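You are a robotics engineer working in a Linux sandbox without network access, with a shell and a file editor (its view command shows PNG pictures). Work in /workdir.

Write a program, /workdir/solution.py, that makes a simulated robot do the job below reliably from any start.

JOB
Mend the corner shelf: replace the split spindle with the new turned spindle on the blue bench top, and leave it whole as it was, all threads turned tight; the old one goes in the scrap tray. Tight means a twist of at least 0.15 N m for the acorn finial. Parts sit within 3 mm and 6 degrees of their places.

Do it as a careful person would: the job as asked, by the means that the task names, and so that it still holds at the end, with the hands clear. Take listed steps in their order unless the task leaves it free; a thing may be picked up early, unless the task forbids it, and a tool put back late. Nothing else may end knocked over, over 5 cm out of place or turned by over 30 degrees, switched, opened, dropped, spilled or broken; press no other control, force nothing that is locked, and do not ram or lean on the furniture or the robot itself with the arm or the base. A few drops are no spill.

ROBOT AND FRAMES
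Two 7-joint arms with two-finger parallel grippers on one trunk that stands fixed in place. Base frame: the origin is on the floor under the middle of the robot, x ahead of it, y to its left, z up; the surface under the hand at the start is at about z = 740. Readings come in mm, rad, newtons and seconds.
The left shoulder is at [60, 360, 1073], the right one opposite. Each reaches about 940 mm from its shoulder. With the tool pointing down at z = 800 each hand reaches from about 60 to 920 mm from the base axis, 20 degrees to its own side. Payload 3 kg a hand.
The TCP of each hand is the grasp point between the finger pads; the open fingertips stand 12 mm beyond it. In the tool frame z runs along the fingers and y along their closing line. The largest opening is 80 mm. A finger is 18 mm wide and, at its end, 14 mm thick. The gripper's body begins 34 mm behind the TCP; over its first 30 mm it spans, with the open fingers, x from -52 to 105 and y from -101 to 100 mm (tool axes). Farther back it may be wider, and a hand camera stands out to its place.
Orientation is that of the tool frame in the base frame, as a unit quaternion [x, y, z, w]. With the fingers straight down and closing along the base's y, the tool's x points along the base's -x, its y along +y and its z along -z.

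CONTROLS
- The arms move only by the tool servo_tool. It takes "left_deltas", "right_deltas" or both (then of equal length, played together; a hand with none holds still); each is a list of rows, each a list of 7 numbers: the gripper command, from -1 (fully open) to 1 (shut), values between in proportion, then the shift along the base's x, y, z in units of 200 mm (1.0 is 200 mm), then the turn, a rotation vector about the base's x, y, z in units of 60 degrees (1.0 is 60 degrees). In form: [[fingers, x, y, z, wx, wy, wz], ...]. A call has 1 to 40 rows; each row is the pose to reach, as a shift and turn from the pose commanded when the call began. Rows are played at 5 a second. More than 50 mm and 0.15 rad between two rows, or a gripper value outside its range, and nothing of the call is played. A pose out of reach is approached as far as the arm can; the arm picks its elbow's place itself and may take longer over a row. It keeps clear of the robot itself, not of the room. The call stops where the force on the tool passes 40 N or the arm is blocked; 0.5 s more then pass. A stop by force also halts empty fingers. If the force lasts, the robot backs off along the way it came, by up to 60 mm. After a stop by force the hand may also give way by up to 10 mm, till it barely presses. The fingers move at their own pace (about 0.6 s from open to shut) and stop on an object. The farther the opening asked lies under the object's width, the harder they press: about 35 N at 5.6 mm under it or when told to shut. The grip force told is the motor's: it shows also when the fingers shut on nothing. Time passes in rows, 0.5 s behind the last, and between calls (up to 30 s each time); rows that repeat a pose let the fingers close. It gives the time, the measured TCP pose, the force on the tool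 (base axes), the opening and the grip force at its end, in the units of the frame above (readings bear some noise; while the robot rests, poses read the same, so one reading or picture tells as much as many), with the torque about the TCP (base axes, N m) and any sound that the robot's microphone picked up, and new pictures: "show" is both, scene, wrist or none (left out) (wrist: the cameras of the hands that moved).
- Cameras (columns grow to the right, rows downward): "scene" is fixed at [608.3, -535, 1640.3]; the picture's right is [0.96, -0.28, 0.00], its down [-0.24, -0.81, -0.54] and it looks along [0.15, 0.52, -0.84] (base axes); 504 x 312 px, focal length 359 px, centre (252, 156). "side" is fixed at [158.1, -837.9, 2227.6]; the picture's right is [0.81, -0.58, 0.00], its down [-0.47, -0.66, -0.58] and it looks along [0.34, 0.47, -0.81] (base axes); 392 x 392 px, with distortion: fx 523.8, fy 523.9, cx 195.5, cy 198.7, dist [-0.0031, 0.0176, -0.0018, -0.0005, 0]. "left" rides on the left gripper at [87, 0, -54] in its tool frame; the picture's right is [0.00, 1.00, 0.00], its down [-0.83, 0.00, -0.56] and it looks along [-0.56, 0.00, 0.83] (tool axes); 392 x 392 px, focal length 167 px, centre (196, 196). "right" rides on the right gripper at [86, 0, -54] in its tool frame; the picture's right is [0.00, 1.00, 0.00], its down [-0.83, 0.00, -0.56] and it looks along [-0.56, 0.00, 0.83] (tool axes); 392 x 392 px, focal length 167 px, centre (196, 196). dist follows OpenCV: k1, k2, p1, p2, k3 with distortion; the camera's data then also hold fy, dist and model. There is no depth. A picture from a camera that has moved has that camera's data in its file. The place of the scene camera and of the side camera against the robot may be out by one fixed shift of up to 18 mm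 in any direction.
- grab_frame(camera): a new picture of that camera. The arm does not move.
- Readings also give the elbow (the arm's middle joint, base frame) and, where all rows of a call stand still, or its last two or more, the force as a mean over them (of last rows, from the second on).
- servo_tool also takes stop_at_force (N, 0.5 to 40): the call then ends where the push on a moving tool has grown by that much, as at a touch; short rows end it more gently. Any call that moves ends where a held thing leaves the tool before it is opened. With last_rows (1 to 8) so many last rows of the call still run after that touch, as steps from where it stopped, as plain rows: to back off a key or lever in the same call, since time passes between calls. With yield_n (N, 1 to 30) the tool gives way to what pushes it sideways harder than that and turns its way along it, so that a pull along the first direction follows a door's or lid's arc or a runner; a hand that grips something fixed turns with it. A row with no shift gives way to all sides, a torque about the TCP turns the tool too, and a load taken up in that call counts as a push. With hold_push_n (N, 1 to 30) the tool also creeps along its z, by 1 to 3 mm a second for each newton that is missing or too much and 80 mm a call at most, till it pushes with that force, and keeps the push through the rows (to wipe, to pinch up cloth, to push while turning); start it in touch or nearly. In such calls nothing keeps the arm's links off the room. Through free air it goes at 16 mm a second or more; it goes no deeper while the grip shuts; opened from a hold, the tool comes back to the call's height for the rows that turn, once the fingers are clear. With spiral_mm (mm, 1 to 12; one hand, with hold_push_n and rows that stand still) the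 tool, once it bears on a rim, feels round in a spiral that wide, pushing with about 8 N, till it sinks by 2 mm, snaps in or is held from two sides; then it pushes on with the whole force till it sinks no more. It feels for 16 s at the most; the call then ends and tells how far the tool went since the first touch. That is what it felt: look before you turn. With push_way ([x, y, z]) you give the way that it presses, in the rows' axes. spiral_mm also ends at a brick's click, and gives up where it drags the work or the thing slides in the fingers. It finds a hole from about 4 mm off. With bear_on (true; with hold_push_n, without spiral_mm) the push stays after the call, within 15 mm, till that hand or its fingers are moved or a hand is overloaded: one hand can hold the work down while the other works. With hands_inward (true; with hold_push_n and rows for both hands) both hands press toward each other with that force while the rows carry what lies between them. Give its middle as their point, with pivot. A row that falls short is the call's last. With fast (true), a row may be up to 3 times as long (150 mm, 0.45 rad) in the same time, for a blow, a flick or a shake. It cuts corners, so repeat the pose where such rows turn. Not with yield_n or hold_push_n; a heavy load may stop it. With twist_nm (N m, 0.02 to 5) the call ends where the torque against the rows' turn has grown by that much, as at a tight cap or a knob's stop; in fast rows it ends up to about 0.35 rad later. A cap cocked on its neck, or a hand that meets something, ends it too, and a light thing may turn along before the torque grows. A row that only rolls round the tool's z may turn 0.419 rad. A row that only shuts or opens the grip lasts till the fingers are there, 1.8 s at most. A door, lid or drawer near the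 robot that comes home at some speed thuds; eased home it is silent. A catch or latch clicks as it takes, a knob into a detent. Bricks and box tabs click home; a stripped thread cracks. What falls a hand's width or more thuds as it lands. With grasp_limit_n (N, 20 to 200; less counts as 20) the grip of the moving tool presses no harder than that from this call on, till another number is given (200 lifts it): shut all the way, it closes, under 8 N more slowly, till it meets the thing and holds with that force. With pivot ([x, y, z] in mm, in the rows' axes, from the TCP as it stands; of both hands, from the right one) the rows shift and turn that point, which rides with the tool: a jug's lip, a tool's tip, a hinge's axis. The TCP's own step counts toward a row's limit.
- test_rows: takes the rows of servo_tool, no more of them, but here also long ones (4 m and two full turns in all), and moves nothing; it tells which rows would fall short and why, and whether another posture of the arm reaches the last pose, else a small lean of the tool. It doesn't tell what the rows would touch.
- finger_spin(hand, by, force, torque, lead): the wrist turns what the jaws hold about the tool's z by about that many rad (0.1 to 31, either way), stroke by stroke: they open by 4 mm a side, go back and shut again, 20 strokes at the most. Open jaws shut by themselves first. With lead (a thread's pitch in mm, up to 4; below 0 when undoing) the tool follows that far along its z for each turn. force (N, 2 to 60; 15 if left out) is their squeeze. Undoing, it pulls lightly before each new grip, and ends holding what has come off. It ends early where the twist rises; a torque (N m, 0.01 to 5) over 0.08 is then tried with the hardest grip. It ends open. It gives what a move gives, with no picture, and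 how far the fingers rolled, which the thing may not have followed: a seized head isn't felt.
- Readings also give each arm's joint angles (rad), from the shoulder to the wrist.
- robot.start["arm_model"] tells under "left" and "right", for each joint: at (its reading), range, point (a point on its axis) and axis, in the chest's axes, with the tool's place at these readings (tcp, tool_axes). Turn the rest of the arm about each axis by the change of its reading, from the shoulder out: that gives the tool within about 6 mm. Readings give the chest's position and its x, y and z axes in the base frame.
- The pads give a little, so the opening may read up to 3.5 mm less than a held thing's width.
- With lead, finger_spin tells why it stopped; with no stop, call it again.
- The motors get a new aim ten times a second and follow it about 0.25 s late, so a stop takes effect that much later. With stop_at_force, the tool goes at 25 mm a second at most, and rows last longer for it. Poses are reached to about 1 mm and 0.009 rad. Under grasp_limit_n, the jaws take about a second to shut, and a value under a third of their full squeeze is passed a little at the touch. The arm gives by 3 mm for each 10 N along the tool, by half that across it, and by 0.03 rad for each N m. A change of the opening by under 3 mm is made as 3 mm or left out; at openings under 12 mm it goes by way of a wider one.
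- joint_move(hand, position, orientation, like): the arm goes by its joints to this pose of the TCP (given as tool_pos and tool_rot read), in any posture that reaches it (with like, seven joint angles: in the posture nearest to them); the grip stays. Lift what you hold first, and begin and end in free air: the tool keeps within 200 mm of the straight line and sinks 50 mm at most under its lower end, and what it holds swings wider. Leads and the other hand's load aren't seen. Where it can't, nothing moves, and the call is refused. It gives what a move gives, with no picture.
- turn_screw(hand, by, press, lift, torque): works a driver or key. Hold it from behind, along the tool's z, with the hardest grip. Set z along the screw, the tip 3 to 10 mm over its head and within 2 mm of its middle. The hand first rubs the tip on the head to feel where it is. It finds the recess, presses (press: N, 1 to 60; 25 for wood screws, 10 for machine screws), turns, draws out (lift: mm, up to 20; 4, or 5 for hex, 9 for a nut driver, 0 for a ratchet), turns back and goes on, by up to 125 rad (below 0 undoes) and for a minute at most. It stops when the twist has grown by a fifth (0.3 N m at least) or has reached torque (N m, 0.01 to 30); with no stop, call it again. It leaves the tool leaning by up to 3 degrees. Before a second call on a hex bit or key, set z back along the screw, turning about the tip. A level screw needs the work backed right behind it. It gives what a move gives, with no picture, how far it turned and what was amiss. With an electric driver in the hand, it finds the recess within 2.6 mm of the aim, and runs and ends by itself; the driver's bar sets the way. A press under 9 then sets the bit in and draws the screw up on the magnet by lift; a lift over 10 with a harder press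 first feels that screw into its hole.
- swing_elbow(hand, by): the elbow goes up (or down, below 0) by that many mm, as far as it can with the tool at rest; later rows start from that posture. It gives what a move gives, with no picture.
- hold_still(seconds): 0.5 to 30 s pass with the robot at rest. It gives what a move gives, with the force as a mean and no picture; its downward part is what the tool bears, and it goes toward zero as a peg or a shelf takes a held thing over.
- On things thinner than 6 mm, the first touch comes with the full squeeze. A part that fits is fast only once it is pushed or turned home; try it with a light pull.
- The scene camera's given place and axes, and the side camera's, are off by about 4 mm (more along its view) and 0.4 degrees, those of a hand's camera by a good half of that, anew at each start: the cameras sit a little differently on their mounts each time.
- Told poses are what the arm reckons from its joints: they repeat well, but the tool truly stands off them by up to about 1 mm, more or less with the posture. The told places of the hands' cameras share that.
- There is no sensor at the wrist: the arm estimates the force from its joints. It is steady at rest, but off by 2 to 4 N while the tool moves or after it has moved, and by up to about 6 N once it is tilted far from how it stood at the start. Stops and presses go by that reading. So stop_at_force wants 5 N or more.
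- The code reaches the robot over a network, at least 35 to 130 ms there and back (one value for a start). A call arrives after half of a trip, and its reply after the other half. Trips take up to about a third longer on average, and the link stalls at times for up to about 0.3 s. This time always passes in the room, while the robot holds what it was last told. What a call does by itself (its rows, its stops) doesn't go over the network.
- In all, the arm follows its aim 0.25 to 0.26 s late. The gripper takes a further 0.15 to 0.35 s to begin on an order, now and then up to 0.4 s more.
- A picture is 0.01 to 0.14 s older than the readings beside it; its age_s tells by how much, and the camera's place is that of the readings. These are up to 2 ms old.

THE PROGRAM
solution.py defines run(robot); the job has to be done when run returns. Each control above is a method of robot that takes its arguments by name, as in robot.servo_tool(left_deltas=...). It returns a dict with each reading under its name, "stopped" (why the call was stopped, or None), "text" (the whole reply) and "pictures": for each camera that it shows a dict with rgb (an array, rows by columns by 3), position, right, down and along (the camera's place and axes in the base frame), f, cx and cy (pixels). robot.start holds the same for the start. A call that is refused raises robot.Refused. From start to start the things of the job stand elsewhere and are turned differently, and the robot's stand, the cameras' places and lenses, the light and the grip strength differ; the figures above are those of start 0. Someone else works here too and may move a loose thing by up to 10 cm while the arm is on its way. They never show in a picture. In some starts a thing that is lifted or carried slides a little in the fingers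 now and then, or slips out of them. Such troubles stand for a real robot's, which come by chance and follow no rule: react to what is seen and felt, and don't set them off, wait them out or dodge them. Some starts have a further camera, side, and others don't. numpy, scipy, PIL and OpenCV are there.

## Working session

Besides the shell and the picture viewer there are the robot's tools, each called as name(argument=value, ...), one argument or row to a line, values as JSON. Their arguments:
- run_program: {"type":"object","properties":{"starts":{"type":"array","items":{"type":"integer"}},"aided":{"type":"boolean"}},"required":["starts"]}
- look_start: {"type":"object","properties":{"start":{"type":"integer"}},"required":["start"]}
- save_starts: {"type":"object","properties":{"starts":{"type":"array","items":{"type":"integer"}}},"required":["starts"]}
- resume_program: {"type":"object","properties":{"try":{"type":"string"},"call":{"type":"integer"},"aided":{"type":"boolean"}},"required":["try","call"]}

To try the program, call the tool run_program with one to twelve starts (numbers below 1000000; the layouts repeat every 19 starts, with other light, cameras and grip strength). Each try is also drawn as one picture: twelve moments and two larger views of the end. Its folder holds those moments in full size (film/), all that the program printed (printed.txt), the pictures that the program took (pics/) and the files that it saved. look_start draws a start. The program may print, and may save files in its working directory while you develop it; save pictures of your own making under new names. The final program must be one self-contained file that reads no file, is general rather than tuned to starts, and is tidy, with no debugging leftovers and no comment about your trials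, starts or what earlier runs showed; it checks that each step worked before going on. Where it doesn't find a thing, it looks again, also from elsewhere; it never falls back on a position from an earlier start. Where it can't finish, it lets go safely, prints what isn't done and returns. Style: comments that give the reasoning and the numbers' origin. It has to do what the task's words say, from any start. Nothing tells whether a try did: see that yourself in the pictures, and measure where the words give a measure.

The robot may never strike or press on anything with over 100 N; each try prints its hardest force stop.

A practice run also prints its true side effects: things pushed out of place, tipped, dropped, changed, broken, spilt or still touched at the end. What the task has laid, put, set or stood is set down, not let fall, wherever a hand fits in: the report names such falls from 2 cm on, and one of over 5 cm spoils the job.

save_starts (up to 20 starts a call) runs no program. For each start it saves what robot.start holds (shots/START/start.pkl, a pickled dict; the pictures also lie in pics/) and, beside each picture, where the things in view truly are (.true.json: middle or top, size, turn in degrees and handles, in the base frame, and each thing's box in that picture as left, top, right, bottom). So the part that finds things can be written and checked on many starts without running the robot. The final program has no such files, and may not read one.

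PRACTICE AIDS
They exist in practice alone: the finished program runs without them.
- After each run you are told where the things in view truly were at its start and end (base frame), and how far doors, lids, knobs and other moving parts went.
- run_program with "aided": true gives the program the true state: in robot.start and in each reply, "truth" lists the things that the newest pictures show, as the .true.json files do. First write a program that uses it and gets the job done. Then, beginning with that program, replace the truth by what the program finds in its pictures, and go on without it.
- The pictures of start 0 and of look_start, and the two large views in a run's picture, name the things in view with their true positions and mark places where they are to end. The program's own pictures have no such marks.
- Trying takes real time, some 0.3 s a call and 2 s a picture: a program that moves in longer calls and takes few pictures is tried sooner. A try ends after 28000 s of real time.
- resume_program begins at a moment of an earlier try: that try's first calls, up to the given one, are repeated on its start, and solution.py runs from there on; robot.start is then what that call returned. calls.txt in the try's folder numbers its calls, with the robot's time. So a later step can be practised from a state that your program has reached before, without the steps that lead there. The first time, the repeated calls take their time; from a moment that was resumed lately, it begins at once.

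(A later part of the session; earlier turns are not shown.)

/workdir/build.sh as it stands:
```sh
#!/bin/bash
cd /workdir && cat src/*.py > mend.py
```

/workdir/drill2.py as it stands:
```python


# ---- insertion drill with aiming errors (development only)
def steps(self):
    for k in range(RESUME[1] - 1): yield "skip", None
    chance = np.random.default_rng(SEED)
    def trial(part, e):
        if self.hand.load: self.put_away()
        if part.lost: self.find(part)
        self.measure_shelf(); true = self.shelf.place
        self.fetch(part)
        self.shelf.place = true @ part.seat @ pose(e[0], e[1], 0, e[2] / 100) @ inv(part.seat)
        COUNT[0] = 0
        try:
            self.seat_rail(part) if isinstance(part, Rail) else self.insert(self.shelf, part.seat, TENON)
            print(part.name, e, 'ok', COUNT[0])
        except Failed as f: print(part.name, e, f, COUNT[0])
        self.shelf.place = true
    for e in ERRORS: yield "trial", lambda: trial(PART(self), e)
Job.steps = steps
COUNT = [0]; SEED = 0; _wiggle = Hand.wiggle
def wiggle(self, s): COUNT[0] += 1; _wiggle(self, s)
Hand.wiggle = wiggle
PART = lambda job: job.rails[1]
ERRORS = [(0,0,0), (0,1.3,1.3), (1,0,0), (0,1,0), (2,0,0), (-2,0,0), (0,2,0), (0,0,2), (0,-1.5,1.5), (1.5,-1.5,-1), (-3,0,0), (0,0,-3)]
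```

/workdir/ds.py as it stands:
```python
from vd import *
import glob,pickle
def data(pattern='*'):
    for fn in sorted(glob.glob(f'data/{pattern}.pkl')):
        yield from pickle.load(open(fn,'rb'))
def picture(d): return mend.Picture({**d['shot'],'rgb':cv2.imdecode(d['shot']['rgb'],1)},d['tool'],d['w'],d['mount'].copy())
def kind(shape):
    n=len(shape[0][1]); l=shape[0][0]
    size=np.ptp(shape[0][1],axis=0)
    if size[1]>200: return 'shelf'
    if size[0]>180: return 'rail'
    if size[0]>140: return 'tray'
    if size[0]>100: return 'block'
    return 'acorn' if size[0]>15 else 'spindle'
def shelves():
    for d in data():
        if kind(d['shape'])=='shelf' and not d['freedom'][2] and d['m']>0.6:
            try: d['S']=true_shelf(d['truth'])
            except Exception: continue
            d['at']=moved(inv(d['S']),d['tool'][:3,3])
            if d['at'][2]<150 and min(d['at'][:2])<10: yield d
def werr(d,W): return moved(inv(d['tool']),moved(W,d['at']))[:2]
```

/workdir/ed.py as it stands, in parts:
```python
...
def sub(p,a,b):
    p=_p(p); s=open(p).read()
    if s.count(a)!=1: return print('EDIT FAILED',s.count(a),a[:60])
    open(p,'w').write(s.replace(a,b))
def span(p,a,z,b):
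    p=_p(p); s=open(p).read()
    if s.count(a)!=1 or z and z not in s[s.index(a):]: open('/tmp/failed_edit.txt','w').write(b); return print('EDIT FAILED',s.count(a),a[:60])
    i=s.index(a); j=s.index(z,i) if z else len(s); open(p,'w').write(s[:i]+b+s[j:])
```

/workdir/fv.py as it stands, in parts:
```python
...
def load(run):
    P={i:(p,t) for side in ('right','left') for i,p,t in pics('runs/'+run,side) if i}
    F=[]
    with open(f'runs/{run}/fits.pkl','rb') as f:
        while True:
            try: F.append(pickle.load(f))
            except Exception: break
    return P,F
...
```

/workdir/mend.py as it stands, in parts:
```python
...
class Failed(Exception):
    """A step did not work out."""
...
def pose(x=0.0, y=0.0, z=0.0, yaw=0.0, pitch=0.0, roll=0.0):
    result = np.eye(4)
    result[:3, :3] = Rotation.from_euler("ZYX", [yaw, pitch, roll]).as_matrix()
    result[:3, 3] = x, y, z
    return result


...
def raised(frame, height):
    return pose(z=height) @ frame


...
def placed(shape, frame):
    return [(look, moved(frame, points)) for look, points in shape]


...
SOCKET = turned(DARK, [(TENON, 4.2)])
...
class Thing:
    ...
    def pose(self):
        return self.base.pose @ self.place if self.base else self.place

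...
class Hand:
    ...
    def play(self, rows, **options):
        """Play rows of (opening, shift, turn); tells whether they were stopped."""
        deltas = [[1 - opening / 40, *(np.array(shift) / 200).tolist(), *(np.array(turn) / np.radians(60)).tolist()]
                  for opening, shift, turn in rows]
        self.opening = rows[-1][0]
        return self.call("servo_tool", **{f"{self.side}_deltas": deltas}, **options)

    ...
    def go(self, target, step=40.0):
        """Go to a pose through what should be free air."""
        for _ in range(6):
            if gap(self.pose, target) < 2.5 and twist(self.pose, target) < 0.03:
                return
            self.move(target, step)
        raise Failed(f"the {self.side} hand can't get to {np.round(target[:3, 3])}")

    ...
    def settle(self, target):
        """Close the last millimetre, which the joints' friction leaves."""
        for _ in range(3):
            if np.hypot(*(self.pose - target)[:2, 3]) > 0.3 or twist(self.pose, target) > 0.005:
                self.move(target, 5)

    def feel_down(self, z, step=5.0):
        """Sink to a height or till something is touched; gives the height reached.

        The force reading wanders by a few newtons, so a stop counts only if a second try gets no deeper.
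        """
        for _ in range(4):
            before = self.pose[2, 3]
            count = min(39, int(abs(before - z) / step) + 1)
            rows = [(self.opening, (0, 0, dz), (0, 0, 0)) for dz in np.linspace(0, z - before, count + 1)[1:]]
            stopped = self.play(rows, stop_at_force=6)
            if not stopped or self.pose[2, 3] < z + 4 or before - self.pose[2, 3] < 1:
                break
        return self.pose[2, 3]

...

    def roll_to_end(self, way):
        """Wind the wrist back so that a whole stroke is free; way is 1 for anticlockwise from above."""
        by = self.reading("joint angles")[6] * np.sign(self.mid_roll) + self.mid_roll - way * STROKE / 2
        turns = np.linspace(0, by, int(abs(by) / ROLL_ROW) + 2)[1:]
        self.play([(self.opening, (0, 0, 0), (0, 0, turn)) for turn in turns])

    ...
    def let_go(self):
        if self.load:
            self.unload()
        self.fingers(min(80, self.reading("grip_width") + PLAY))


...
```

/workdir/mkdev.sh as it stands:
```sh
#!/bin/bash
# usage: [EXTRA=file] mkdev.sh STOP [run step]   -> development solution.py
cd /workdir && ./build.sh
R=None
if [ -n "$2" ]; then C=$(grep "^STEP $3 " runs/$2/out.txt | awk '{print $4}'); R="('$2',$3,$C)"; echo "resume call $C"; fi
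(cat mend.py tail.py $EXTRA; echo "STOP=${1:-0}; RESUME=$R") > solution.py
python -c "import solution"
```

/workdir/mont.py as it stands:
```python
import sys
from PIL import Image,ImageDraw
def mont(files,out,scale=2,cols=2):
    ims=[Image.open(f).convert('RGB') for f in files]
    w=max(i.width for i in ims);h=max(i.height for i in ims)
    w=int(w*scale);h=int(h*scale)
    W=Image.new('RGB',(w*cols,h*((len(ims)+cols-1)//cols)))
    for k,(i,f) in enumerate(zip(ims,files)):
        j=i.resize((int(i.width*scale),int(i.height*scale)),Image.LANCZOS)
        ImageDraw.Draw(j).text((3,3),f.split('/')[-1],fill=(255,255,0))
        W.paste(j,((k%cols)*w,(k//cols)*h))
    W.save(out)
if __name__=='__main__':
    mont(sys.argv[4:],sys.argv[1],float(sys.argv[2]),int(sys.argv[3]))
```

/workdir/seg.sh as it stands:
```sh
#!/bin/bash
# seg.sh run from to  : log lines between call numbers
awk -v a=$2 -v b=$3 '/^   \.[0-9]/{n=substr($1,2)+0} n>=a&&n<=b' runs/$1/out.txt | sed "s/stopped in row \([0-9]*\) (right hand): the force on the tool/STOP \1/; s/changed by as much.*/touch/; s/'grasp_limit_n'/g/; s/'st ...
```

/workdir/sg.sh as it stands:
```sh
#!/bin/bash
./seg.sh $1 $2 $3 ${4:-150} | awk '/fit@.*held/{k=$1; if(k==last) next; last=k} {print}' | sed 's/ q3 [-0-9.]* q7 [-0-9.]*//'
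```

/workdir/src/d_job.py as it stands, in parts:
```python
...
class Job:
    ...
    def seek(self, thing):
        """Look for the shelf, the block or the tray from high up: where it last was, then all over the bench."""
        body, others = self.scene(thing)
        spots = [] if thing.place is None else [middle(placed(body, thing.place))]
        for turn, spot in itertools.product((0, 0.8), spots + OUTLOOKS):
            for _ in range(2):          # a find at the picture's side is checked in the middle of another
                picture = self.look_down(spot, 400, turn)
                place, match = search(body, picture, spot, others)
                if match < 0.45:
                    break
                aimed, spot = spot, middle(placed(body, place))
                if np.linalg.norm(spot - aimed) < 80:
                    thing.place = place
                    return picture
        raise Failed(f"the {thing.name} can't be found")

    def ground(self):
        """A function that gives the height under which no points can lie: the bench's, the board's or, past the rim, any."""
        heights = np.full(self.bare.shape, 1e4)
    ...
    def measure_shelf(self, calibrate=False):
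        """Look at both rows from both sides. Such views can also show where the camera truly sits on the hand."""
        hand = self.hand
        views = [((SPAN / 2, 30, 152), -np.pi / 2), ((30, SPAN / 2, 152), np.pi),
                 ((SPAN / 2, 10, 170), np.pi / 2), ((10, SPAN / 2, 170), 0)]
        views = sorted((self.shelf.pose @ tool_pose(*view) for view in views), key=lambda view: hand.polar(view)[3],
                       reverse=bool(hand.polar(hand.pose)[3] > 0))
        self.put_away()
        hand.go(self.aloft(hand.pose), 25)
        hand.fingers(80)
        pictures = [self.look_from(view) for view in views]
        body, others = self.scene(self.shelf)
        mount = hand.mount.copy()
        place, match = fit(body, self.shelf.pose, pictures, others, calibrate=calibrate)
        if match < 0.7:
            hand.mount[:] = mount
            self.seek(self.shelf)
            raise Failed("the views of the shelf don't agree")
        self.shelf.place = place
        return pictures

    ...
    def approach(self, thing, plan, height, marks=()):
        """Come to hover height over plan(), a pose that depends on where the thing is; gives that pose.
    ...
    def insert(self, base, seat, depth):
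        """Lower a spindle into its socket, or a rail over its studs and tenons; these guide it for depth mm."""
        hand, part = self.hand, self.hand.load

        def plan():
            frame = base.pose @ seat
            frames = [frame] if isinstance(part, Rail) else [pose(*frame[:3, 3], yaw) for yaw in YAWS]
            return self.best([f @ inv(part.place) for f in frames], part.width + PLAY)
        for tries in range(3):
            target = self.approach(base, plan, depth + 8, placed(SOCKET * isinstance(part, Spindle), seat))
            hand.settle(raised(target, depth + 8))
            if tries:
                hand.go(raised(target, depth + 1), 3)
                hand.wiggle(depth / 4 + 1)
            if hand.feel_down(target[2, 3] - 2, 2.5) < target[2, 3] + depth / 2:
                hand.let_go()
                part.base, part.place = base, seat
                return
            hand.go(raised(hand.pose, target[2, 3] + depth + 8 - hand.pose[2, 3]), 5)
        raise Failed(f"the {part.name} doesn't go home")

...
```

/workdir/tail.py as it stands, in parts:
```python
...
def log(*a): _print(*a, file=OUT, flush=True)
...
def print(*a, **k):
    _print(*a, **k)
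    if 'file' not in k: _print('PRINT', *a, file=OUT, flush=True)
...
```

```bash
cd /workdir && for r in 027_start0 027_start42 027_start45 026_start3 027_start10 026_start0; do echo $r; awk '/^STEP 10/{p=1} /^STEP 12/{p=0} p' runs/$r/out.txt | grep "stop_at_force" | grep " w 2[34]" | sed 's/ q3 [-0-9.]* q7 [-0-9.]*//' | cut -c1-110 | head -8; done; ls runs/028_start10/pics | grep png | head -24 | tr '\n' ' '; grep -n "rail" runs/028_start10/printed.txt | head -5
```

```text
027_start0
   .296 578s r 15 [760.8, -149.5, 835.9] F [0.4, 0.1, 1.4] w 23.8 35.0 {'stop_at_force': 6} 
   .324 616s r 14 [665.9, -250.7, 836.7] F [1.5, -2.2, 1.6] w 23.8 35.1 {'stop_at_force': 6} stopped in row 14
027_start42
   .221 458s r 15 [751.8, -112.4, 837.4] F [1.9, 0.5, -0.4] w 23.8 27.8 {'stop_at_force': 6} stopped in row 15
   .248 498s r 15 [674.6, -229.9, 836.1] F [0.8, 1.0, 0.6] w 23.8 28.0 {'stop_at_force': 6} stopped in row 15 
027_start45
   .221 453s r 15 [569.1, 20.0, 837.8] F [-0.5, 1.1, 1.4] w 23.8 32.7 {'stop_at_force': 6} stopped in row 15 (
   .248 490s r 15 [501.3, -92.5, 840.5] F [-0.2, -0.2, -1.5] w 23.8 33.3 {'stop_at_force': 6} stopped in row 1
   .249 492s r 3 [502.2, -93.0, 835.6] F [-1.4, 0.4, -0.5] w 23.8 33.0 {'stop_at_force': 6} stopped in row 3 (
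026_start3
   .243 483s r 14 [504.1, 102.2, 836.4] F [1.1, 0.3, 3.0] w 23.8 31.0 {'stop_at_force': 6} 
   .267 516s r 15 [563.7, -23.7, 835.8] F [1.8, 0.2, 0.7] w 24.0 30.8 {'stop_at_force': 6} stopped in row 15 (
027_start10
   .243 478s r 15 [455.5, 65.0, 837.0] F [1.1, -3.1, 1.2] w 23.9 38.7 {'stop_at_force': 6} stopped in row 15 (
   .270 514s r 14 [592.1, 31.7, 859.3] F [-0.6, -1.8, 1.4] w 23.9 38.9 {'stop_at_force': 6} stopped in row 6 (
   .271 515s r 10 [592.3, 31.7, 857.6] F [-1.1, -2.8, 1.1] w 23.9 39.2 {'stop_at_force': 6} stopped in row 4 (
   .272 516s r 10 [591.8, 31.5, 856.4] F [-0.2, -2.0, 0.1] w 23.9 39.0 {'stop_at_force': 6} stopped in row 3 (
   .273 518s r 9 [591.8, 32.3, 851.9] F [-1.5, -0.5, -0.2] w 23.9 38.7 {'stop_at_force': 6} stopped in row 5 (
   .282 530s r 15 [591.5, 31.1, 860.3] F [-0.3, -1.9, 1.6] w 23.9 38.7 {'stop_at_force': 6} stopped in row 6 (
   .283 531s r 11 [591.6, 30.9, 856.9] F [-0.2, -1.9, -0.5] w 23.9 38.8 {'stop_at_force': 6} stopped in row 4 
   .284 532s r 10 [591.9, 31.1, 857.6] F [0.8, -0.2, -0.9] w 23.9 39.4 {'stop_at_force': 6} stopped in row 3 (
026_start0
   .269 529s r 14 [759.5, -142.7, 836.7] F [-0.3, -0.5, 0.4] w 23.8 35.2 {'stop_at_force': 6} stopped in row 1
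   .295 565s r 15 [665.6, -256.2, 859.4] F [0.8, -0.4, 0.8] w 23.8 35.5 {'stop_at_force': 6} stopped in row 6 
   .296 567s r 11 [666.2, -255.6, 844.2] F [0.1, -1.1, 0.4] w 23.8 35.6 {'stop_at_force': 6} stopped in row 10
   .297 568s r 4 [666.2, -255.8, 844.1] F [0.3, -1.3, 0.8] w 23.8 35.2 {'stop_at_force': 6} stopped in row 3 (
   .339 650s r 14 [666.2, -256.7, 839.7] F [0.8, -1.1, -1.0] w 23.8 35.3 {'stop_at_force': 6} stopped in row 1
   .340 652s r 3 [666.3, -256.4, 835.5] F [0.1, -1.5, 4.5] w 23.8 35.5 {'stop_at_force': 6} 
294_right.png 296_right.png 298_right.png 300_right.png 302_right.png 304_right.png 313_right.png 318_right.png 335_right.png 337_right.png 339_right.png 341_right.png 344_right.png 346_right.png 349_right.png 351_right.png 353_right.png 361_right.png 365_right.png 383_right.png 385_right.png 387_right.png 389_right.png 393_right.png 1:upper rail (0, 0, 0) the upper rail doesn't sit down on its posts 0
2:upper rail (0, 1.3, 1.3) the upper rail doesn't sit down on its posts 0
3:upper rail (1, 0, 0) ok 0
4:upper rail (0, 1, 0) ok 0
5:upper rail (2, 0, 0) ok 1
```

```bash
cd /workdir && cat dev.py | head -50; python - <<'E'
import pickle
f=open('runs/028_start10/log.pkl','rb')
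n=247-1
while True:
    try: r=pickle.load(f)
    except EOFError: break
    n+=1
    if n in (278,279,280,281,285,286,323,324,325,326,327,366,367,371):
        v=r[2]; print(n,r[0],v.get('right_tool_pos'),v.get('right_ft_force'),v.get('right_wrist_torque'), v.get('stopped'))
    if n in (291,337):
        for t in r[2].get('truth',[]): print(n,t['name'],t.get('centre'),t.get('tilt'))
    if n>372: break
E
```

```text
import numpy as np, os, pickle, time
from scipy.spatial.transform import Rotation as Rot
np.set_printoptions(precision=2,suppress=True,linewidth=200)
DOWN=Rot.from_quat([0,1,0,0])
def rz(a): return Rot.from_euler('z',a)
def down(a): return rz(a)*DOWN
STD=('clock','left_','right_','chest','right joints','left joints')
def extra(r): return ' | '.join(l for l in r['text'].split('\n') if not l.startswith(STD))
class H:
    def __init__(s,robot,side):
        s.r=robot;s.side=side;s.last=robot.start
        if side+'_tool_pos' not in s.last: s.last=robot.hold_still(seconds=0.5)
        s.g=1 if s.last[side+'_gripper_force']>3 else max(-1,1-s.w/40)
        s.sync()
    def sync(s): s.cp=s.p; s.cR=s.R
    @property
    def p(s): return np.array(s.last[s.side+'_tool_pos'])
    @property
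    def w(s): return s.last[s.side+'_grip_width']
    @property
    def R(s): return Rot.from_quat(s.last[s.side+'_tool_rot'])
    @property
    def yaw(s): return (s.R*DOWN.inv()).as_euler('zyx')[0]
    def rep(s,tag):
        L=s.last
        print(f"{L['clock']:.1f} {tag} p",s.p,'e',s.p-s.cp,1000*(s.R*s.cR.inv()).as_rotvec().round(4),'yaw %.1f'%np.degrees(s.yaw),'F',L[s.side+'_ft_force'],'T',L[s.side+'_wrist_torque'],'w',s.w,L[s.side+'_gripper_force'],L['stopped'] or '',extra(L))
    def move(s,p=None,R=None,step=40,hold=0,w=None,rstep=0.14,tag='move',**kw):
        R=s.cR if R is None else R
        p=s.cp if p is None else np.array(p,float)
        if w is not None: s.g=float(np.clip(1-w/40,-1,1))
        d=p-s.cp; w=(R*s.cR.inv()).as_rotvec()
        n=int(max(1,np.ceil(np.linalg.norm(d)/step),np.ceil(np.linalg.norm(w)/rstep)))
        rows=[[s.g,*(d*(i+1)/n/200),*(w*(i+1)/n/np.radians(60))] for i in range(n)]
        rows=[[float(x) for x in r] for r in rows]; rows+=[rows[-1]]*hold
        s.last=s.r.servo_tool(**{s.side+'_deltas':rows},**kw)
        s.cp=p;s.cR=R
        s.rep(tag)
        if s.last['stopped'] or 'hold_push_n' in kw or 'yield_n' in kw: s.sync()
        return s.last
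    def by(s,d,**k): return s.move(s.cp+np.array(d),**k)
    def call(s,name,**kw):
        s.last=getattr(s.r,name)(**kw); s.rep(name)
        if name!='hold_still': s.sync()
        return s.last
    def shot(s,cam=None):
        r=s.r.grab_frame(camera=cam or s.side); return r
def things(r,name): return [t for t in r['truth'] if t['name'].startswith(name)]
def show(r,*names):
    for n in names:
        for t in things(r,n): print('      ',t['name'],t.get('centre'),t['yaw'],t.get('tilt'),t.get('foot_top_z'),{k:v for k,v in t.items() if k not in('name','centre','yaw','tilt','foot_top_z','size','box')} or '')
278 servo_tool [583.0, 40.3, 869.3] [0.6, -3.3, -0.9] [0.4, 0.15, 0.07] None
279 servo_tool [583.0, 40.5, 844.0] [-0.6, -2.0, 1.3] [0.23, -0.02, 0.0] stopped in row 13 (right hand): the force on the tool changed by as much as was asked; the commanded pose now lies on the row's line, as far along as the tool got
280 servo_tool [583.7, 40.3, 842.0] [-0.4, -3.1, 2.4] [0.14, 0.01, 0.03] stopped in row 4 (right hand): the force on the tool changed by as much as was asked; the commanded pose now lies on the row's line, as far along as the tool got
281 servo_tool [583.4, 40.7, 842.2] [0.6, -2.3, -1.6] [0.19, 0.09, 0.05] stopped in row 3 (right hand): the force on the tool changed by as much as was asked; the commanded pose now lies on the row's line, as far along as the tool got
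285 servo_tool [583.3, 40.2, 856.2] [1.2, -2.0, 0.9] [0.23, 0.16, 0.16] stopped in row 9 (right hand): the force on the tool changed by as much as was asked; the commanded pose now lies on the row's line, as far along as the tool got
286 servo_tool [583.2, 40.2, 856.2] [2.2, -2.1, 0.4] [0.25, 0.26, 0.13] stopped in row 3 (right hand): the force on the tool changed by as much as was asked; the commanded pose now lies on the row's line, as far along as the tool got
291 galleried corner shelf [505.0, -23.0, 793.0] 0
291 turned spindle [492.0, 90.0, 790.0] 0
291 turned spindle [451.0, 63.0, 790.0] 0
291 turned spindle [410.0, 35.0, 790.0] 0
291 turned spindle [560.0, 76.0, 790.0] 0
291 turned spindle [587.0, 35.0, 790.0] 0
291 turned spindle [615.0, -5.0, 790.0] 0
291 lower gallery rail [450.0, 62.0, 829.0] 0
291 upper gallery rail [588.0, 34.0, 834.0] 3
291 acorn finial [525.0, -175.0, 759.0] 0
291 acorn finial [400.0, 200.0, 759.0] 0
291 acorn finial [451.0, -150.0, 759.0] 0
291 split spindle [797.0, 45.0, 752.0] 90
291 scrap tray None None
291 scrap tray [809.0, 51.0, 757.0] 0
323 servo_tool [584.5, 42.0, 869.2] [0.1, -0.8, -0.1] [0.06, 0.06, 0.14] None
324 servo_tool [584.1, 41.9, 859.8] [-1.5, -2.2, 2.4] [0.15, -0.12, 0.01] stopped in row 6 (right hand): the force on the tool changed by as much as was asked; the commanded pose now lies on the row's line, as far along as the tool got
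325 servo_tool [584.3, 42.2, 855.1] [-0.9, -0.6, 1.1] [0.04, 0.03, 0.06] stopped in row 4 (right hand): the force on the tool changed by as much as was asked; the commanded pose now lies on the row's line, as far along as the tool got
326 servo_tool [584.4, 42.4, 848.4] [-0.9, -0.4, 1.5] [-0.04, -0.07, 0.09] stopped in row 5 (right hand): the force on the tool changed by as much as was asked; the commanded pose now lies on the row's line, as far along as the tool got
327 servo_tool [584.3, 42.5, 847.8] [-1.6, -2.4, 1.6] [0.15, -0.1, 0.06] stopped in row 4 (right hand): the force on the tool changed by as much as was asked; the commanded pose now lies on the row's line, as far along as the tool got
337 galleried corner shelf [505.0, -23.0, 793.0] 0
337 turned spindle [492.0, 90.0, 790.0] 0
337 turned spindle [451.0, 63.0, 790.0] 0
337 turned spindle [410.0, 35.0, 790.0] 0
337 turned spindle [560.0, 76.0, 790.0] 0
337 turned spindle [587.0, 35.0, 790.0] 0
337 turned spindle [615.0, -6.0, 790.0] 0
337 lower gallery rail [449.0, 62.0, 829.0] 0
337 upper gallery rail [590.0, 35.0, 843.0] 7
337 acorn finial [525.0, -175.0, 759.0] 0
337 acorn finial [400.0, 200.0, 759.0] 0
337 acorn finial [451.0, -150.0, 759.0] 0
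337 split spindle [797.0, 45.0, 752.0] 90
337 scrap tray None None
337 scrap tray [809.0, 51.0, 757.0] 0
366 servo_tool [584.3, 39.9, 869.3] [-1.1, -2.0, 0.7] [0.28, 0.04, 0.17] None
367 servo_tool [584.3, 40.4, 836.6] [-0.4, -1.2, 3.9] [0.11, 0.08, 0.08] None
371 servo_tool [584.5, 39.9, 850.3] [-1.2, -1.7, 2.8] [0.15, 0.01, 0.09] stopped in row 8 (right hand): the force on the tool changed by as much as was asked; the commanded pose now lies on the row's line, as far along as the tool got
```

```bash
cd /workdir && python mont.py pics/m1.png 1.8 2 runs/028_start10/pics/{335,337,339,341}_right.png
```

```text
(no output)
```

View /workdir/pics/m1.png

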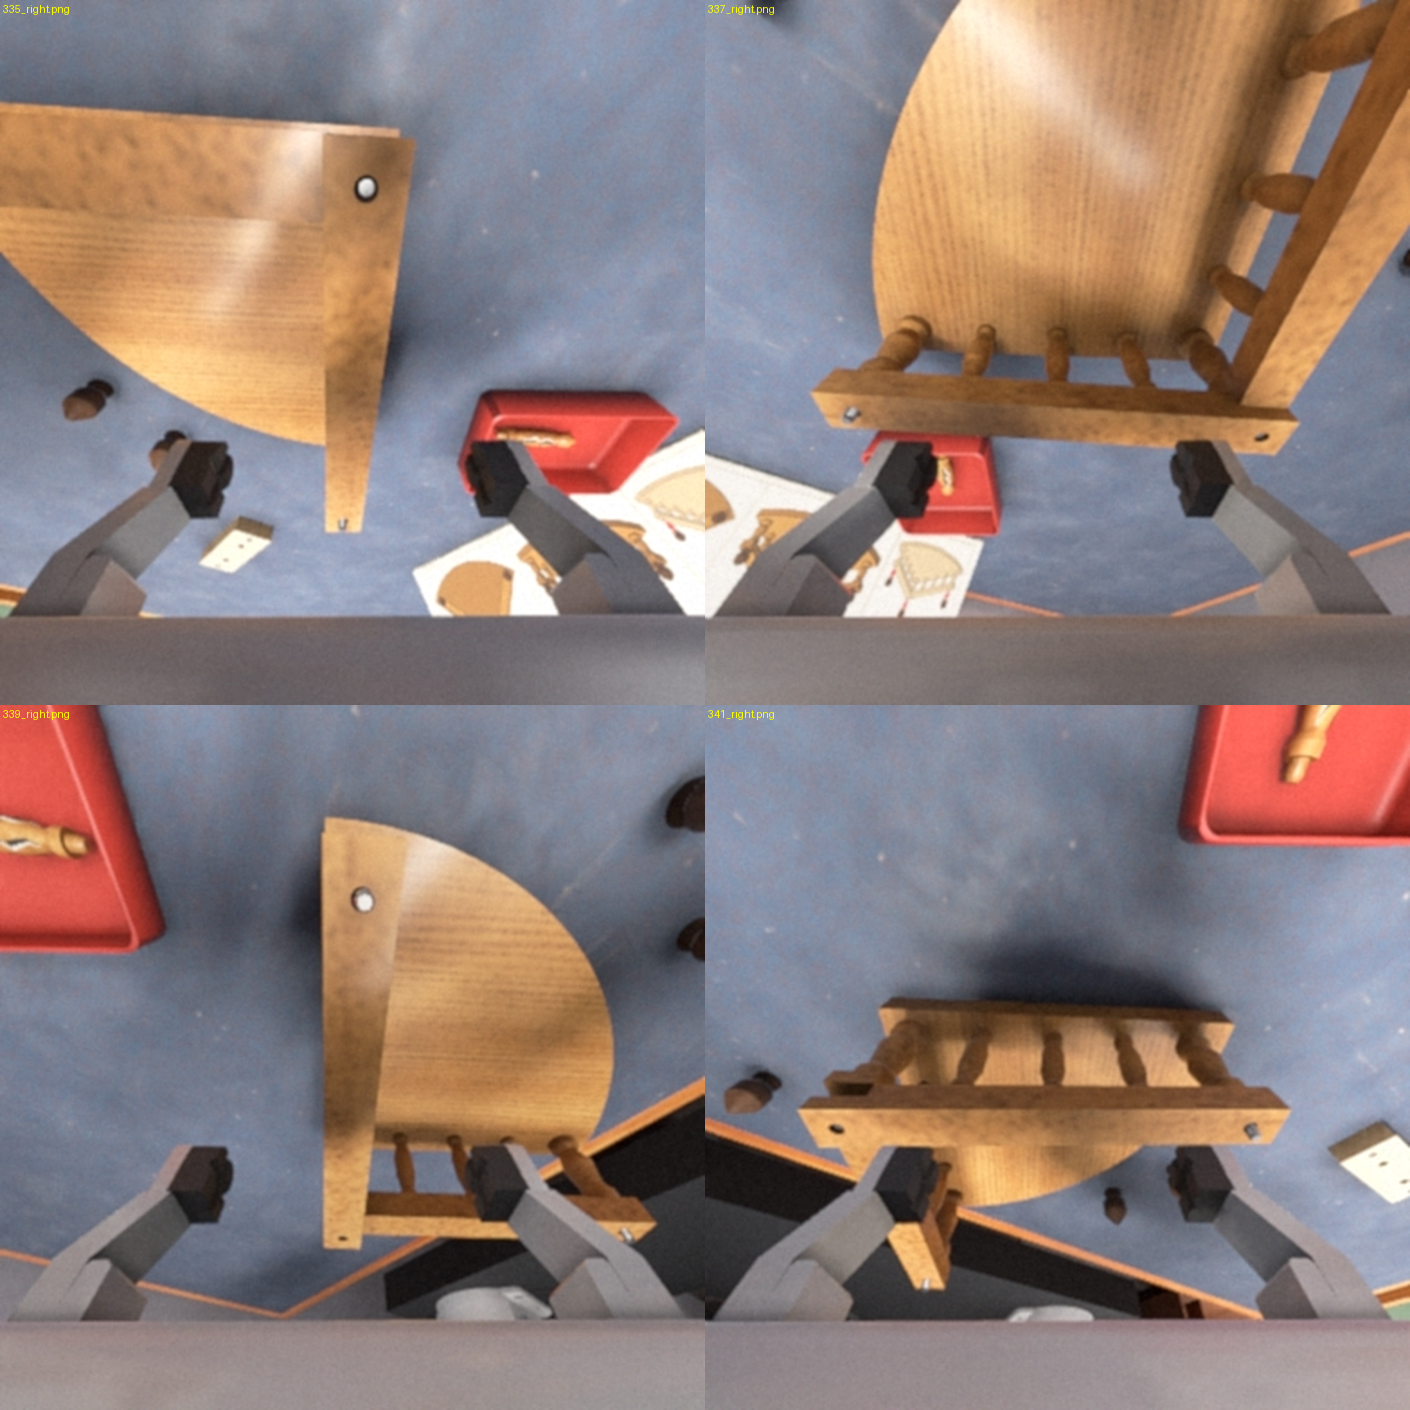

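```bash
cd /workdir && ./sg.sh 028_start10 520 568 170 | grep -v " r 13 " | cut -c1-150
```

```text
 .520 902s r 2 [584.7, 42.7, 868.6] F [-0.4, -3.6, -0.3] w 23.9 39.0 
 .521 904s r 15 [585.2, 43.2, 855.1] F [0.3, -2.9, 0.4] w 23.9 39.1 {saf: 6} STOP 9 touch
 .522 906s r 9 [584.6, 41.8, 854.4] F [0.1, -3.2, -0.5] w 23.9 39.4 {saf: 6} STOP 2 touch
 .523 907s r 4 [584.5, 42.7, 869.1] F [0.2, -2.0, -1.7] w 23.9 39.4 
 .524 908s r 2 [584.5, 42.7, 872.9] F [0.0, -1.0, -1.0] w 23.9 38.8 
 inhand@278 upper gallery rail [-9.5 0.3 5.8] tilt 2
 fit@278 shelf 1.0 [ 531.43 117.32 740. -145.77] err [-0.63 0.57 0.32] 
 fit@278 held rail 0.76 [-7.23 0. 15.33] err (([-0.65, 0.38, -0.4 ]), 'tilt', 2.3, 2) 
 .526 911s r 2 [585.6, 42.4, 869.3] F [-1.1, -1.3, -0.4] w 23.9 38.8 
 .527 912s r 2 [585.4, 41.2, 869.1] F [-1.0, -1.0, -0.4] w 23.9 39.0 
 .528 913s r 2 [585.6, 42.3, 868.6] F [-1.6, -0.6, -1.1] w 23.9 38.7 
 .529 914s r 4 [585.6, 42.1, 861.9] F [-1.0, -3.1, 0.2] w 23.9 39.0 
 .530 923s r 40 [585.4, 41.4, 854.8] F [-1.5, -3.7, -1.6] w 23.9 38.8 {saf: 20} 
 .531 924s r 9 [585.1, 41.4, 851.6] F [0.4, -2.7, -1.0] w 23.9 38.5 {saf: 6} STOP 4 touch
 .532 925s r 8 [585.7, 41.4, 850.1] F [-3.0, -2.9, 0.3] w 23.9 39.3 {saf: 6} STOP 3 touch
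 .533 926s r 7 [585.3, 41.9, 848.9] F [0.2, -1.8, -0.9] w 23.9 39.0 {saf: 6} STOP 3 touch
 .534 928s r 6 [585.7, 41.7, 848.2] F [0.6, -1.8, -0.5] w 23.9 38.7 {saf: 6} STOP 3 touch
 .535 929s r 1 [585.6, 41.6, 848.1] F [0.6, -2.1, 0.3] w 46.0 0.0 {g: 200} 
 .536 930s r 3 [585.2, 41.7, 874.6] F [-1.3, -2.3, -1.2] w 46.0 0.1 
 .537 932s r 1 [585.3, 41.8, 874.6] F [-1.3, -2.3, -1.2] w 0.0 27.0 {g: 200} 
 .538 934s r 14 [585.7, 41.8, 859.9] F [-1.7, -4.3, -0.7] w 0.0 26.8 {saf: 6} STOP 10 touch
 .539 936s r 7 [585.8, 41.8, 860.0] F [-1.0, -3.6, -1.1] w 0.0 26.5 {saf: 6} STOP 3 touch
PRINT upper rail (0, 2, 0) the upper rail doesn't sit down on its posts 1
STEP 18 call 539 real 669: trial
 .540 936s r 1 [585.8, 41.8, 860.1] F [-1.2, -3.4, -1.1] w 22.0 0.1 {g: 200} 
 .541 938s r 2 [585.6, 41.7, 868.6] F [0.4, -4.0, -1.5] w 22.0 0.1 
 .542 939s r 1 [585.7, 41.6, 868.5] F [0.4, -4.1, -1.6] w 80.2 0.1 {g: 200} 
 .543 940s r 2 [574.8, 56.0, 890.6] F [-1.3, -2.8, -2.2] w 80.2 0.2 
 fit@297 shelf 0.6 [ 531.91 117.12 740. -145.68] err [-0.77 0.21 0.17] 
 fit@297 tray 0.49 [810.83 48.51 740. 36.09] err (([ 1.83, -2.49, 0. ]), 'tilt', 0.0, 0) 
 fit@297 acorn 0.96 [ 450.54 -149.45 740.06 -172.61] err (([-0.36, 0.59, 0.06]), 'tilt', 0.3, 0) 
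 fit@297 acorn 1.0 [ 525.03 -174.86 740.02 155.4 ] err (([0.03, 0.18, 0.02]), 'tilt', 0.1, 0) 
 hunt@297 upper rail 0.78 [588.86 36.8 828.29 -56.51] err (([-0.6 , 0.59, 0.1 ]), 'tilt', 4.5, 5) 9s
 .551 961s r 1 [610.3, 49.9, 890.7] F [-1.8, -3.7, 1.9] w 80.2 0.0 {g: 200} 
 .552 962s r 3 [578.5, 29.4, 909.7] F [-0.6, -1.6, 0.6] w 80.2 0.1 
 fit@306 shelf 0.59 [ 532.13 117.01 740. -145.66] err [-0.52 0.09 0.19] 
 .560 975s r 14 [380.6, -84.0, 1140.3] F [2.1, -2.3, -0.6] w 80.2 0.0 
 search@314 shelf 0.75 [ 533.66 118.25 740. -146.05] err [ 0.41 1.44 -0.19]
PRINT Trying to trial: the views of the shelf don't agree
 .562 977s r 1 [380.8, -83.9, 1140.1] F [2.0, -2.5, -0.7] w 80.2 0.0 {g: 200} 
 .563 980s r 14 [457.7, 54.9, 909.6] F [-0.5, -1.0, -0.3] w 80.2 0.0 
```

```bash
cd /workdir && python - <<'E'
import pickle,glob
for r in sorted(glob.glob('runs/02[5-8]*')):
    try: f=open(r+'/fits.pkl','rb')
    except: continue
    o=[]
    while True:
        try: x=pickle.load(f)
        except Exception: break
        if len(x[0])==4 and len(x[1])>15: o.append((x[0][0],len(x[1]),round(float(x[-1]),2)))
    print(r,o[:14])
E
grep -n "fit@.* shelf" runs/028_start10/out.txt | head -3; cat dv.py; cat t16.py | head -30
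```

```text
runs/025_start51 [(21, 73, 0.97), (258, 49, 0.91), (266, 49, 0.93), (321, 49, 0.91), (753, 49, 0.86), (992, 49, 0.87), (1000, 49, 0.94), (1140, 49, 0.93), (1148, 49, 0.94), (1418, 44, 0.95), (1426, 44, 0.95), (1536, 49, 0.94), (1544, 49, 0.92)]
runs/025_start53 [(47, 73, 0.97), (204, 44, 0.94), (212, 44, 0.91), (220, 44, 0.86), (244, 44, 0.93), (260, 44, 0.88), (269, 44, 0.93), (277, 44, 0.91), (285, 44, 0.87), (309, 44, 0.93), (325, 44, 0.88), (334, 44, 0.93), (342, 44, 0.9), (350, 44, 0.88)]
runs/026_start0 [(36, 73, 0.92), (215, 44, 0.95), (307, 58, 0.77), (315, 58, 0.75), (455, 71, 0.94), (463, 71, 0.94), (571, 71, 0.96), (580, 71, 0.96), (588, 71, 0.97), (596, 71, 0.96), (604, 71, 0.96)]
runs/026_start3 [(35, 73, 0.97), (385, 73, 0.97)]
runs/027_start0 [(36, 73, 0.91), (127, 67, 0.94), (441, 73, 0.92)]
runs/027_start10 [(20, 73, 0.92)]
runs/027_start42 [(19, 73, 0.97), (366, 73, 0.98)]
runs/027_start45 [(20, 73, 0.97), (365, 73, 0.97)]
runs/028_start10 [(5, 58, 0.9), (44, 58, 0.58), (53, 67, 0.92), (90, 58, 0.61), (99, 58, 0.87), (129, 67, 0.91), (164, 67, 0.91), (208, 67, 0.92), (250, 67, 0.92), (297, 58, 0.6), (306, 58, 0.59), (317, 58, 0.6), (329, 58, 0.6), (344, 58, 0.59)]
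9:  fit@5  shelf 0.9 [ 531.84  117.42  740.   -146.23] err [-0.88  0.22  0.14] 
28:  fit@28  shelf 1.0 [ 531.37  117.92  740.   -146.01] err [-1.01  0.66  0.35] 
77:  fit@44  shelf 0.58 [ 532.15  117.5   740.   -146.31] err [-0.72  0.19 -0.07] 
"view logged fits from the data set: dv.py run:n[h|t] ... (t: true shelf pose)"
from ds import *
import sys
ims=[]
for a in sys.argv[1:]:
    run,ns=a.split(':'); D=list(data(run))
    for n in ns.split(','):
        d=[d for d in D if d['n']==int(n.rstrip('ht')) and (d['axes'] is not None)==n.endswith('h')][0]
        W=true_shelf(d['truth']) if n.endswith('t') else d['W']
        ims.append(overlay(picture(d),placed(d['shape'],W),d['others'],s=2,reach=3)[:660])
print({k:v for k,v in d['shot'].items() if k!='rgb'})
sheet(ims,2)
"dataset of single-picture fits with truth, one file per run"
from vd import *
import glob,os,pickle
os.makedirs('data',exist_ok=True)
def items(fn):
    with open(fn,'rb') as f:
        while True:
            try: yield pickle.load(f)
            except Exception: return
for d in sorted(glob.glob('runs/*/fits.pkl')):
    run=d.split('/')[1]
    if os.path.exists(f'data/{run}.pkl'): continue
    P={}
    for i,(n,k,v) in enumerate(items(f'runs/{run}/log.pkl')):
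        if 'right_tool_pos' in v: last=v
        if i and 'right' in (v.get('pictures') or {}):
            T=np.eye(4); T[:3,:3]=Rotation.from_quat(last['right_tool_rot']).as_matrix(); T[:3,3]=last['right_tool_pos']
            P[i]=dict(shot=v['pictures']['right'],tool=T,w=last['right_grip_width'],truth=v.get('truth'))
    D=[];seen=set()
    for ns,shape,start,others,freedom,axes,k,mount,W,m in items(d):
        key=(ns[0],axes is None,len(shape[0][1]))
        if len(ns)!=1 or ns[0] not in P or key in seen: continue
        seen.add(key)
        D.append(dict(run=run,n=ns[0],**P[ns[0]],mount=mount,shape=shape,others=others,start=start,W=W,m=m,freedom=freedom,axes=axes,k=k))
    pickle.dump(D,open(f'data/{run}.pkl','wb')); print(run,len(D),end='; ')
```

```bash
cd /workdir && cat ed.py && python - <<'E'
from ed import *
span('c','    def feel_down(','    def roll_to_end(','''    def feel_down(self, z, step=5.0, tries=4):
        """Sink to a height or till something is touched; gives the height reached.

        The force reading wanders by a few newtons, so a stop counts only if another try gets no deeper.
        """
        for _ in range(tries):
            before = self.pose[2, 3]
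            count = min(39, int(abs(before - z) / step) + 1)
            rows = [(self.opening, (0, 0, dz), (0, 0, 0)) for dz in np.linspace(0, z - before, count + 1)[1:]]
            stopped = self.play(rows, stop_at_force=6)
            if not stopped or self.pose[2, 3] < z + 4 or before - self.pose[2, 3] < 1:
                break
        return self.pose[2, 3]

    def wiggle(self):
        """Circle and swivel, so that each hole that is up to 3 mm off passes over its pin.

        Sinking by 4 mm meanwhile presses with 13 N at most, as the arm gives by 3 mm for 10 N.
        """
        shares = np.linspace(0, 1, 41)[1:]
        sizes, angles = np.sin(np.pi * shares), 10 * np.pi * shares
        self.play([(0, (3 * size * np.cos(a), 3 * size * np.sin(a), -4 * share), (0, 0, 0.015 * size * np.sin(0.45 * a)))
                   for share, size, a in zip(shares, sizes, angles)], stop_at_force=25)

''')
span('d','        for tries in range(3):\n            target = self.approach(base, plan, depth + 8','        raise Failed(f"the {part.name} doesn\'t go home")','''        for _ in range(2):
            target = self.approach(base, plan, depth + 8, placed(SOCKET * isinstance(part, Spindle), seat))
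            hand.settle(raised(target, depth + 8))
            caught = np.inf
            while (height := hand.feel_down(target[2, 3] - 2, 2, tries=1) - target[2, 3]) < caught - 3:
                if height < 3.5:
                    hand.let_go()
                    part.base, part.place = base, seat
                    return
                caught = height         # on a rim, a stud, a tenon or the half lap's shoulder
                hand.wiggle()
            hand.go(raised(hand.pose, depth + 8 - height), 5)
''')
sub('d',"        if match < 0.7:\n            hand.mount[:] = mount","        if match < (0.7 if calibrate else 0.5):     # later on, a loose rail may lie on it\n            hand.mount[:] = mount")
E
grep -n -A24 "def insert" src/d_job.py
sed -i 's/^ERRORS = .*/ERRORS = [(0,0,0), (0,1.3,1.3), (-1,-1,0), (0,2,0), (0,0,2), (0,-1.5,1.5), (1.5,-1.5,-1), (-3,0,0), (0,0,-3), (-2,-2,0)]/' drill2.py; EXTRA=drill2.py ./mkdev.sh 0 027_start10 11
```

```text
def _p(p): return '/workdir/src/'+{'a':'a_models','b':'b_vision','c':'c_hand','d':'d_job'}[p]+'.py' if len(p)==1 else p
def sub(p,a,b):
    p=_p(p); s=open(p).read()
    if s.count(a)!=1: return print('EDIT FAILED',s.count(a),a[:60])
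    open(p,'w').write(s.replace(a,b))
def span(p,a,z,b):
    p=_p(p); s=open(p).read()
    if s.count(a)!=1 or z and z not in s[s.index(a):]: open('/tmp/failed_edit.txt','w').write(b); return print('EDIT FAILED',s.count(a),a[:60])
    i=s.index(a); j=s.index(z,i) if z else len(s); open(p,'w').write(s[:i]+b+s[j:])
489:    def insert(self, base, seat, depth):
490-        """Lower a spindle into its socket, or a rail over its studs and tenons; these guide it for depth mm."""
491-        hand, part = self.hand, self.hand.load
492-
493-        def plan():
494-            frame = base.pose @ seat
495-            frames = [frame] if isinstance(part, Rail) else [pose(*frame[:3, 3], yaw) for yaw in YAWS]
496-            return self.best([f @ inv(part.place) for f in frames], part.width + PLAY)
497-        for _ in range(2):
498-            target = self.approach(base, plan, depth + 8, placed(SOCKET * isinstance(part, Spindle), seat))
499-            hand.settle(raised(target, depth + 8))
500-            caught = np.inf
501-            while (height := hand.feel_down(target[2, 3] - 2, 2, tries=1) - target[2, 3]) < caught - 3:
502-                if height < 3.5:
503-                    hand.let_go()
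504-                    part.base, part.place = base, seat
505-                    return
506-                caught = height         # on a rim, a stud, a tenon or the half lap's shoulder
507-                hand.wiggle()
508-            hand.go(raised(hand.pose, depth + 8 - height), 5)
509-        raise Failed(f"the {part.name} doesn't go home")
510-
511-    def put_away(self):
512-        """A spindle stands only in a hole: one of the block's or, at a pinch, its own socket."""
513-        part = self.hand.load
resume call 247
```

```bash
cd /workdir && python - <<'E'
from ed import *
span('d','            caught = np.inf\n','        raise Failed(f"the {part.name} doesn\'t go home")','''            caught = np.inf
            while 3.5 < (height := hand.feel_down(target[2, 3] - 2, 2, tries=1) - target[2, 3]) < caught - 3:
                caught = height         # on a rim, a stud, a tenon or the half lap's shoulder
                hand.wiggle()
            if height <= 3.5:
                hand.let_go()
                part.base, part.place = base, seat
                return
            hand.go(raised(hand.pose, depth + 8 - height), 5)
''')
E
EXTRA=drill2.py ./mkdev.sh 0 027_start10 11
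```

```text
resume call 247
```

resume_program(
  try="027_start10",
  call=247,
  aided=true,
)

```text
start 10: the program ran to its end; ended at 524 s after 29 calls; force stops 0; side effects: gallery rail2 is still touched; picture: runs/029_start10/film.png
truly, at the start (base frame, mm): galleried corner shelf middle [506.0, -24.0, 793.0], turned -147.0 degrees; turned spindle middle [494.0, 89.0, 790.0], turned -147.0 degrees; turned spindle middle [665.0, -310.0, 789.0], turned -90.0 degrees; turned spindle middle [412.0, 35.0, 790.0], turned -147.0 degrees; turned spindle middle [563.0, 74.0, 790.0], turned -147.0 degrees; turned spindle middle [590.0, 33.0, 790.0], turned -147.0 degrees; turned spindle middle [617.0, -8.0, 790.0], turned -147.0 degrees; lower gallery rail middle [451.0, 61.0, 829.0], turned -147.0 degrees; upper gallery rail middle [591.0, 31.0, 829.0], turned -57.0 degrees; acorn finial middle [536.0, 116.0, 857.0], turned -147.0 degrees; acorn finial middle [371.0, 8.0, 857.0], turned -147.0 degrees; acorn finial middle [643.0, -49.0, 857.0], turned -147.0 degrees; split spindle middle [453.0, 62.0, 790.0], turned -147.0 degrees; scrap tray top [809.0, 50.0, 744.0], turned 36.0 degrees
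truly, at the end (base frame, mm): galleried corner shelf middle [505.0, -23.0, 793.0], turned -146.0 degrees; turned spindle middle [492.0, 90.0, 790.0], turned -146.0 degrees; turned spindle middle [451.0, 63.0, 790.0], turned -51.0 degrees; turned spindle middle [410.0, 35.0, 790.0], turned -146.0 degrees; turned spindle middle [560.0, 76.0, 790.0], turned -147.0 degrees; turned spindle middle [587.0, 35.0, 790.0], turned -147.0 degrees; turned spindle middle [615.0, -6.0, 790.0], turned -147.0 degrees; lower gallery rail middle [450.0, 62.0, 829.0], turned -146.0 degrees; upper gallery rail middle [587.0, 33.0, 854.0], turned -56.0 degrees; acorn finial middle [525.0, -175.0, 759.0], turned 104.0 degrees; acorn finial middle [400.0, 200.0, 759.0], turned 117.0 degrees; acorn finial middle [451.0, -150.0, 759.0], turned 137.0 degrees; split spindle middle [797.0, 45.0, 752.0], turned -60.0 degrees; scrap tray top [809.0, 51.0, 744.0], turned 36.0 degrees; scrap tray middle [809.0, 51.0, 757.0], turned 36.0 degrees; shelf leaflet middle [1024.0, -50.0, 873.0], turned -90.0 degrees
, step)), None)
                                                             ~~~~~~~~~~~^^^^^^^^^^^^
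  File "solution.py", line 1615, in attempt
    return _attempt(self, what, step)
  File "solution.py", line 1496, in attempt
    step()
    ~~~~^^
  File "solution.py", line 1648, in <lambda>
    for e in ERRORS: yield "trial", lambda: trial(PART(self), e)
                                            ~~~~~^^^^^^^^^^^^^^^
  File "solution.py", line 1644, in trial
    self.seat_rail(part) if isinstance(part, Rail) else self.insert(self.shelf, part.seat, TENON)
    ~~~~~~~~~~~~~~^^^^^^
  File "solution.py", line 1408, in seat_rail
    self.insert(self.shelf, rail.seat, STUD_TOP - RAIL_SEAT)
    ~~~~~~~~~~~^^^^^^^^^^^^^^^^^^^^^^^^^^^^^^^^^^^^^^^^^^^^^
  File "solution.py", line 1248, in insert
    hand.wiggle()
    ~~~~~~~~~~~^^
TypeError: wiggle() missing 1 required positional argument: 's'
```

```bash
cd /workdir && sed -i 's/def wiggle(self, s): COUNT\[0\] += 1; _wiggle(self, s)/def wiggle(self): COUNT[0] += 1; _wiggle(self)/' drill2.py && EXTRA=drill2.py ./mkdev.sh 0 027_start10 11
```

```text
resume call 247
```

resume_program(
  try="027_start10",
  call=247,
  aided=true,
)

```text
start 10: the program ran to its end; ended at 1218 s after 408 calls; force stops 0; side effects: none; picture: runs/030_start10/film.png
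truly, at the start (base frame, mm): galleried corner shelf middle [506.0, -24.0, 793.0], turned -147.0 degrees; turned spindle middle [494.0, 89.0, 790.0], turned -147.0 degrees; turned spindle middle [665.0, -310.0, 789.0], turned -90.0 degrees; turned spindle middle [412.0, 35.0, 790.0], turned -147.0 degrees; turned spindle middle [563.0, 74.0, 790.0], turned -147.0 degrees; turned spindle middle [590.0, 33.0, 790.0], turned -147.0 degrees; turned spindle middle [617.0, -8.0, 790.0], turned -147.0 degrees; lower gallery rail middle [451.0, 61.0, 829.0], turned -147.0 degrees; upper gallery rail middle [591.0, 31.0, 829.0], turned -57.0 degrees; acorn finial middle [536.0, 116.0, 857.0], turned -147.0 degrees; acorn finial middle [371.0, 8.0, 857.0], turned -147.0 degrees; acorn finial middle [643.0, -49.0, 857.0], turned -147.0 degrees; split spindle middle [453.0, 62.0, 790.0], turned -147.0 degrees; scrap tray top [809.0, 50.0, 744.0], turned 36.0 degrees
truly, at the end (base frame, mm): galleried corner shelf middle [500.0, -23.0, 793.0], turned -145.0 degrees; turned spindle middle [485.0, 90.0, 790.0], turned -142.0 degrees; turned spindle middle [445.0, 62.0, 790.0], turned -43.0 degrees; turned spindle middle [404.0, 33.0, 790.0], turned -142.0 degrees; turned spindle middle [553.0, 78.0, 790.0], turned -144.0 degrees; turned spindle middle [582.0, 38.0, 790.0], turned -145.0 degrees; turned spindle middle [610.0, -3.0, 790.0], turned -145.0 degrees; lower gallery rail middle [443.0, 60.0, 829.0], turned -145.0 degrees; upper gallery rail middle [583.0, 36.0, 829.0], turned -55.0 degrees; acorn finial middle [525.0, -175.0, 759.0], turned 104.0 degrees; acorn finial middle [400.0, 200.0, 759.0], turned 117.0 degrees; acorn finial middle [451.0, -150.0, 759.0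], turned 137.0 degrees; split spindle middle [797.0, 45.0, 752.0], turned -60.0 degrees; scrap tray top [809.0, 51.0, 744.0], turned 36.0 degrees
upper rail (0, 0, 0) the upper rail slipped out of the fingers 0
upper rail (0, 1.3, 1.3) ok 1
upper rail (-1, -1, 0) ok 3
upper rail (0, 2, 0) ok 2
upper rail (0, 0, 2) ok 1
upper rail (0, -1.5, 1.5) ok 2
upper rail (1.5, -1.5, -1) ok 1
upper rail (-3, 0, 0) ok 2
upper rail (0, 0, -3) the upper rail doesn't go home 5
upper rail (-2, -2, 0) ok 2
Not done: fit the upper rail; fit the first finial; fit the corner finial; fit the third finial
```

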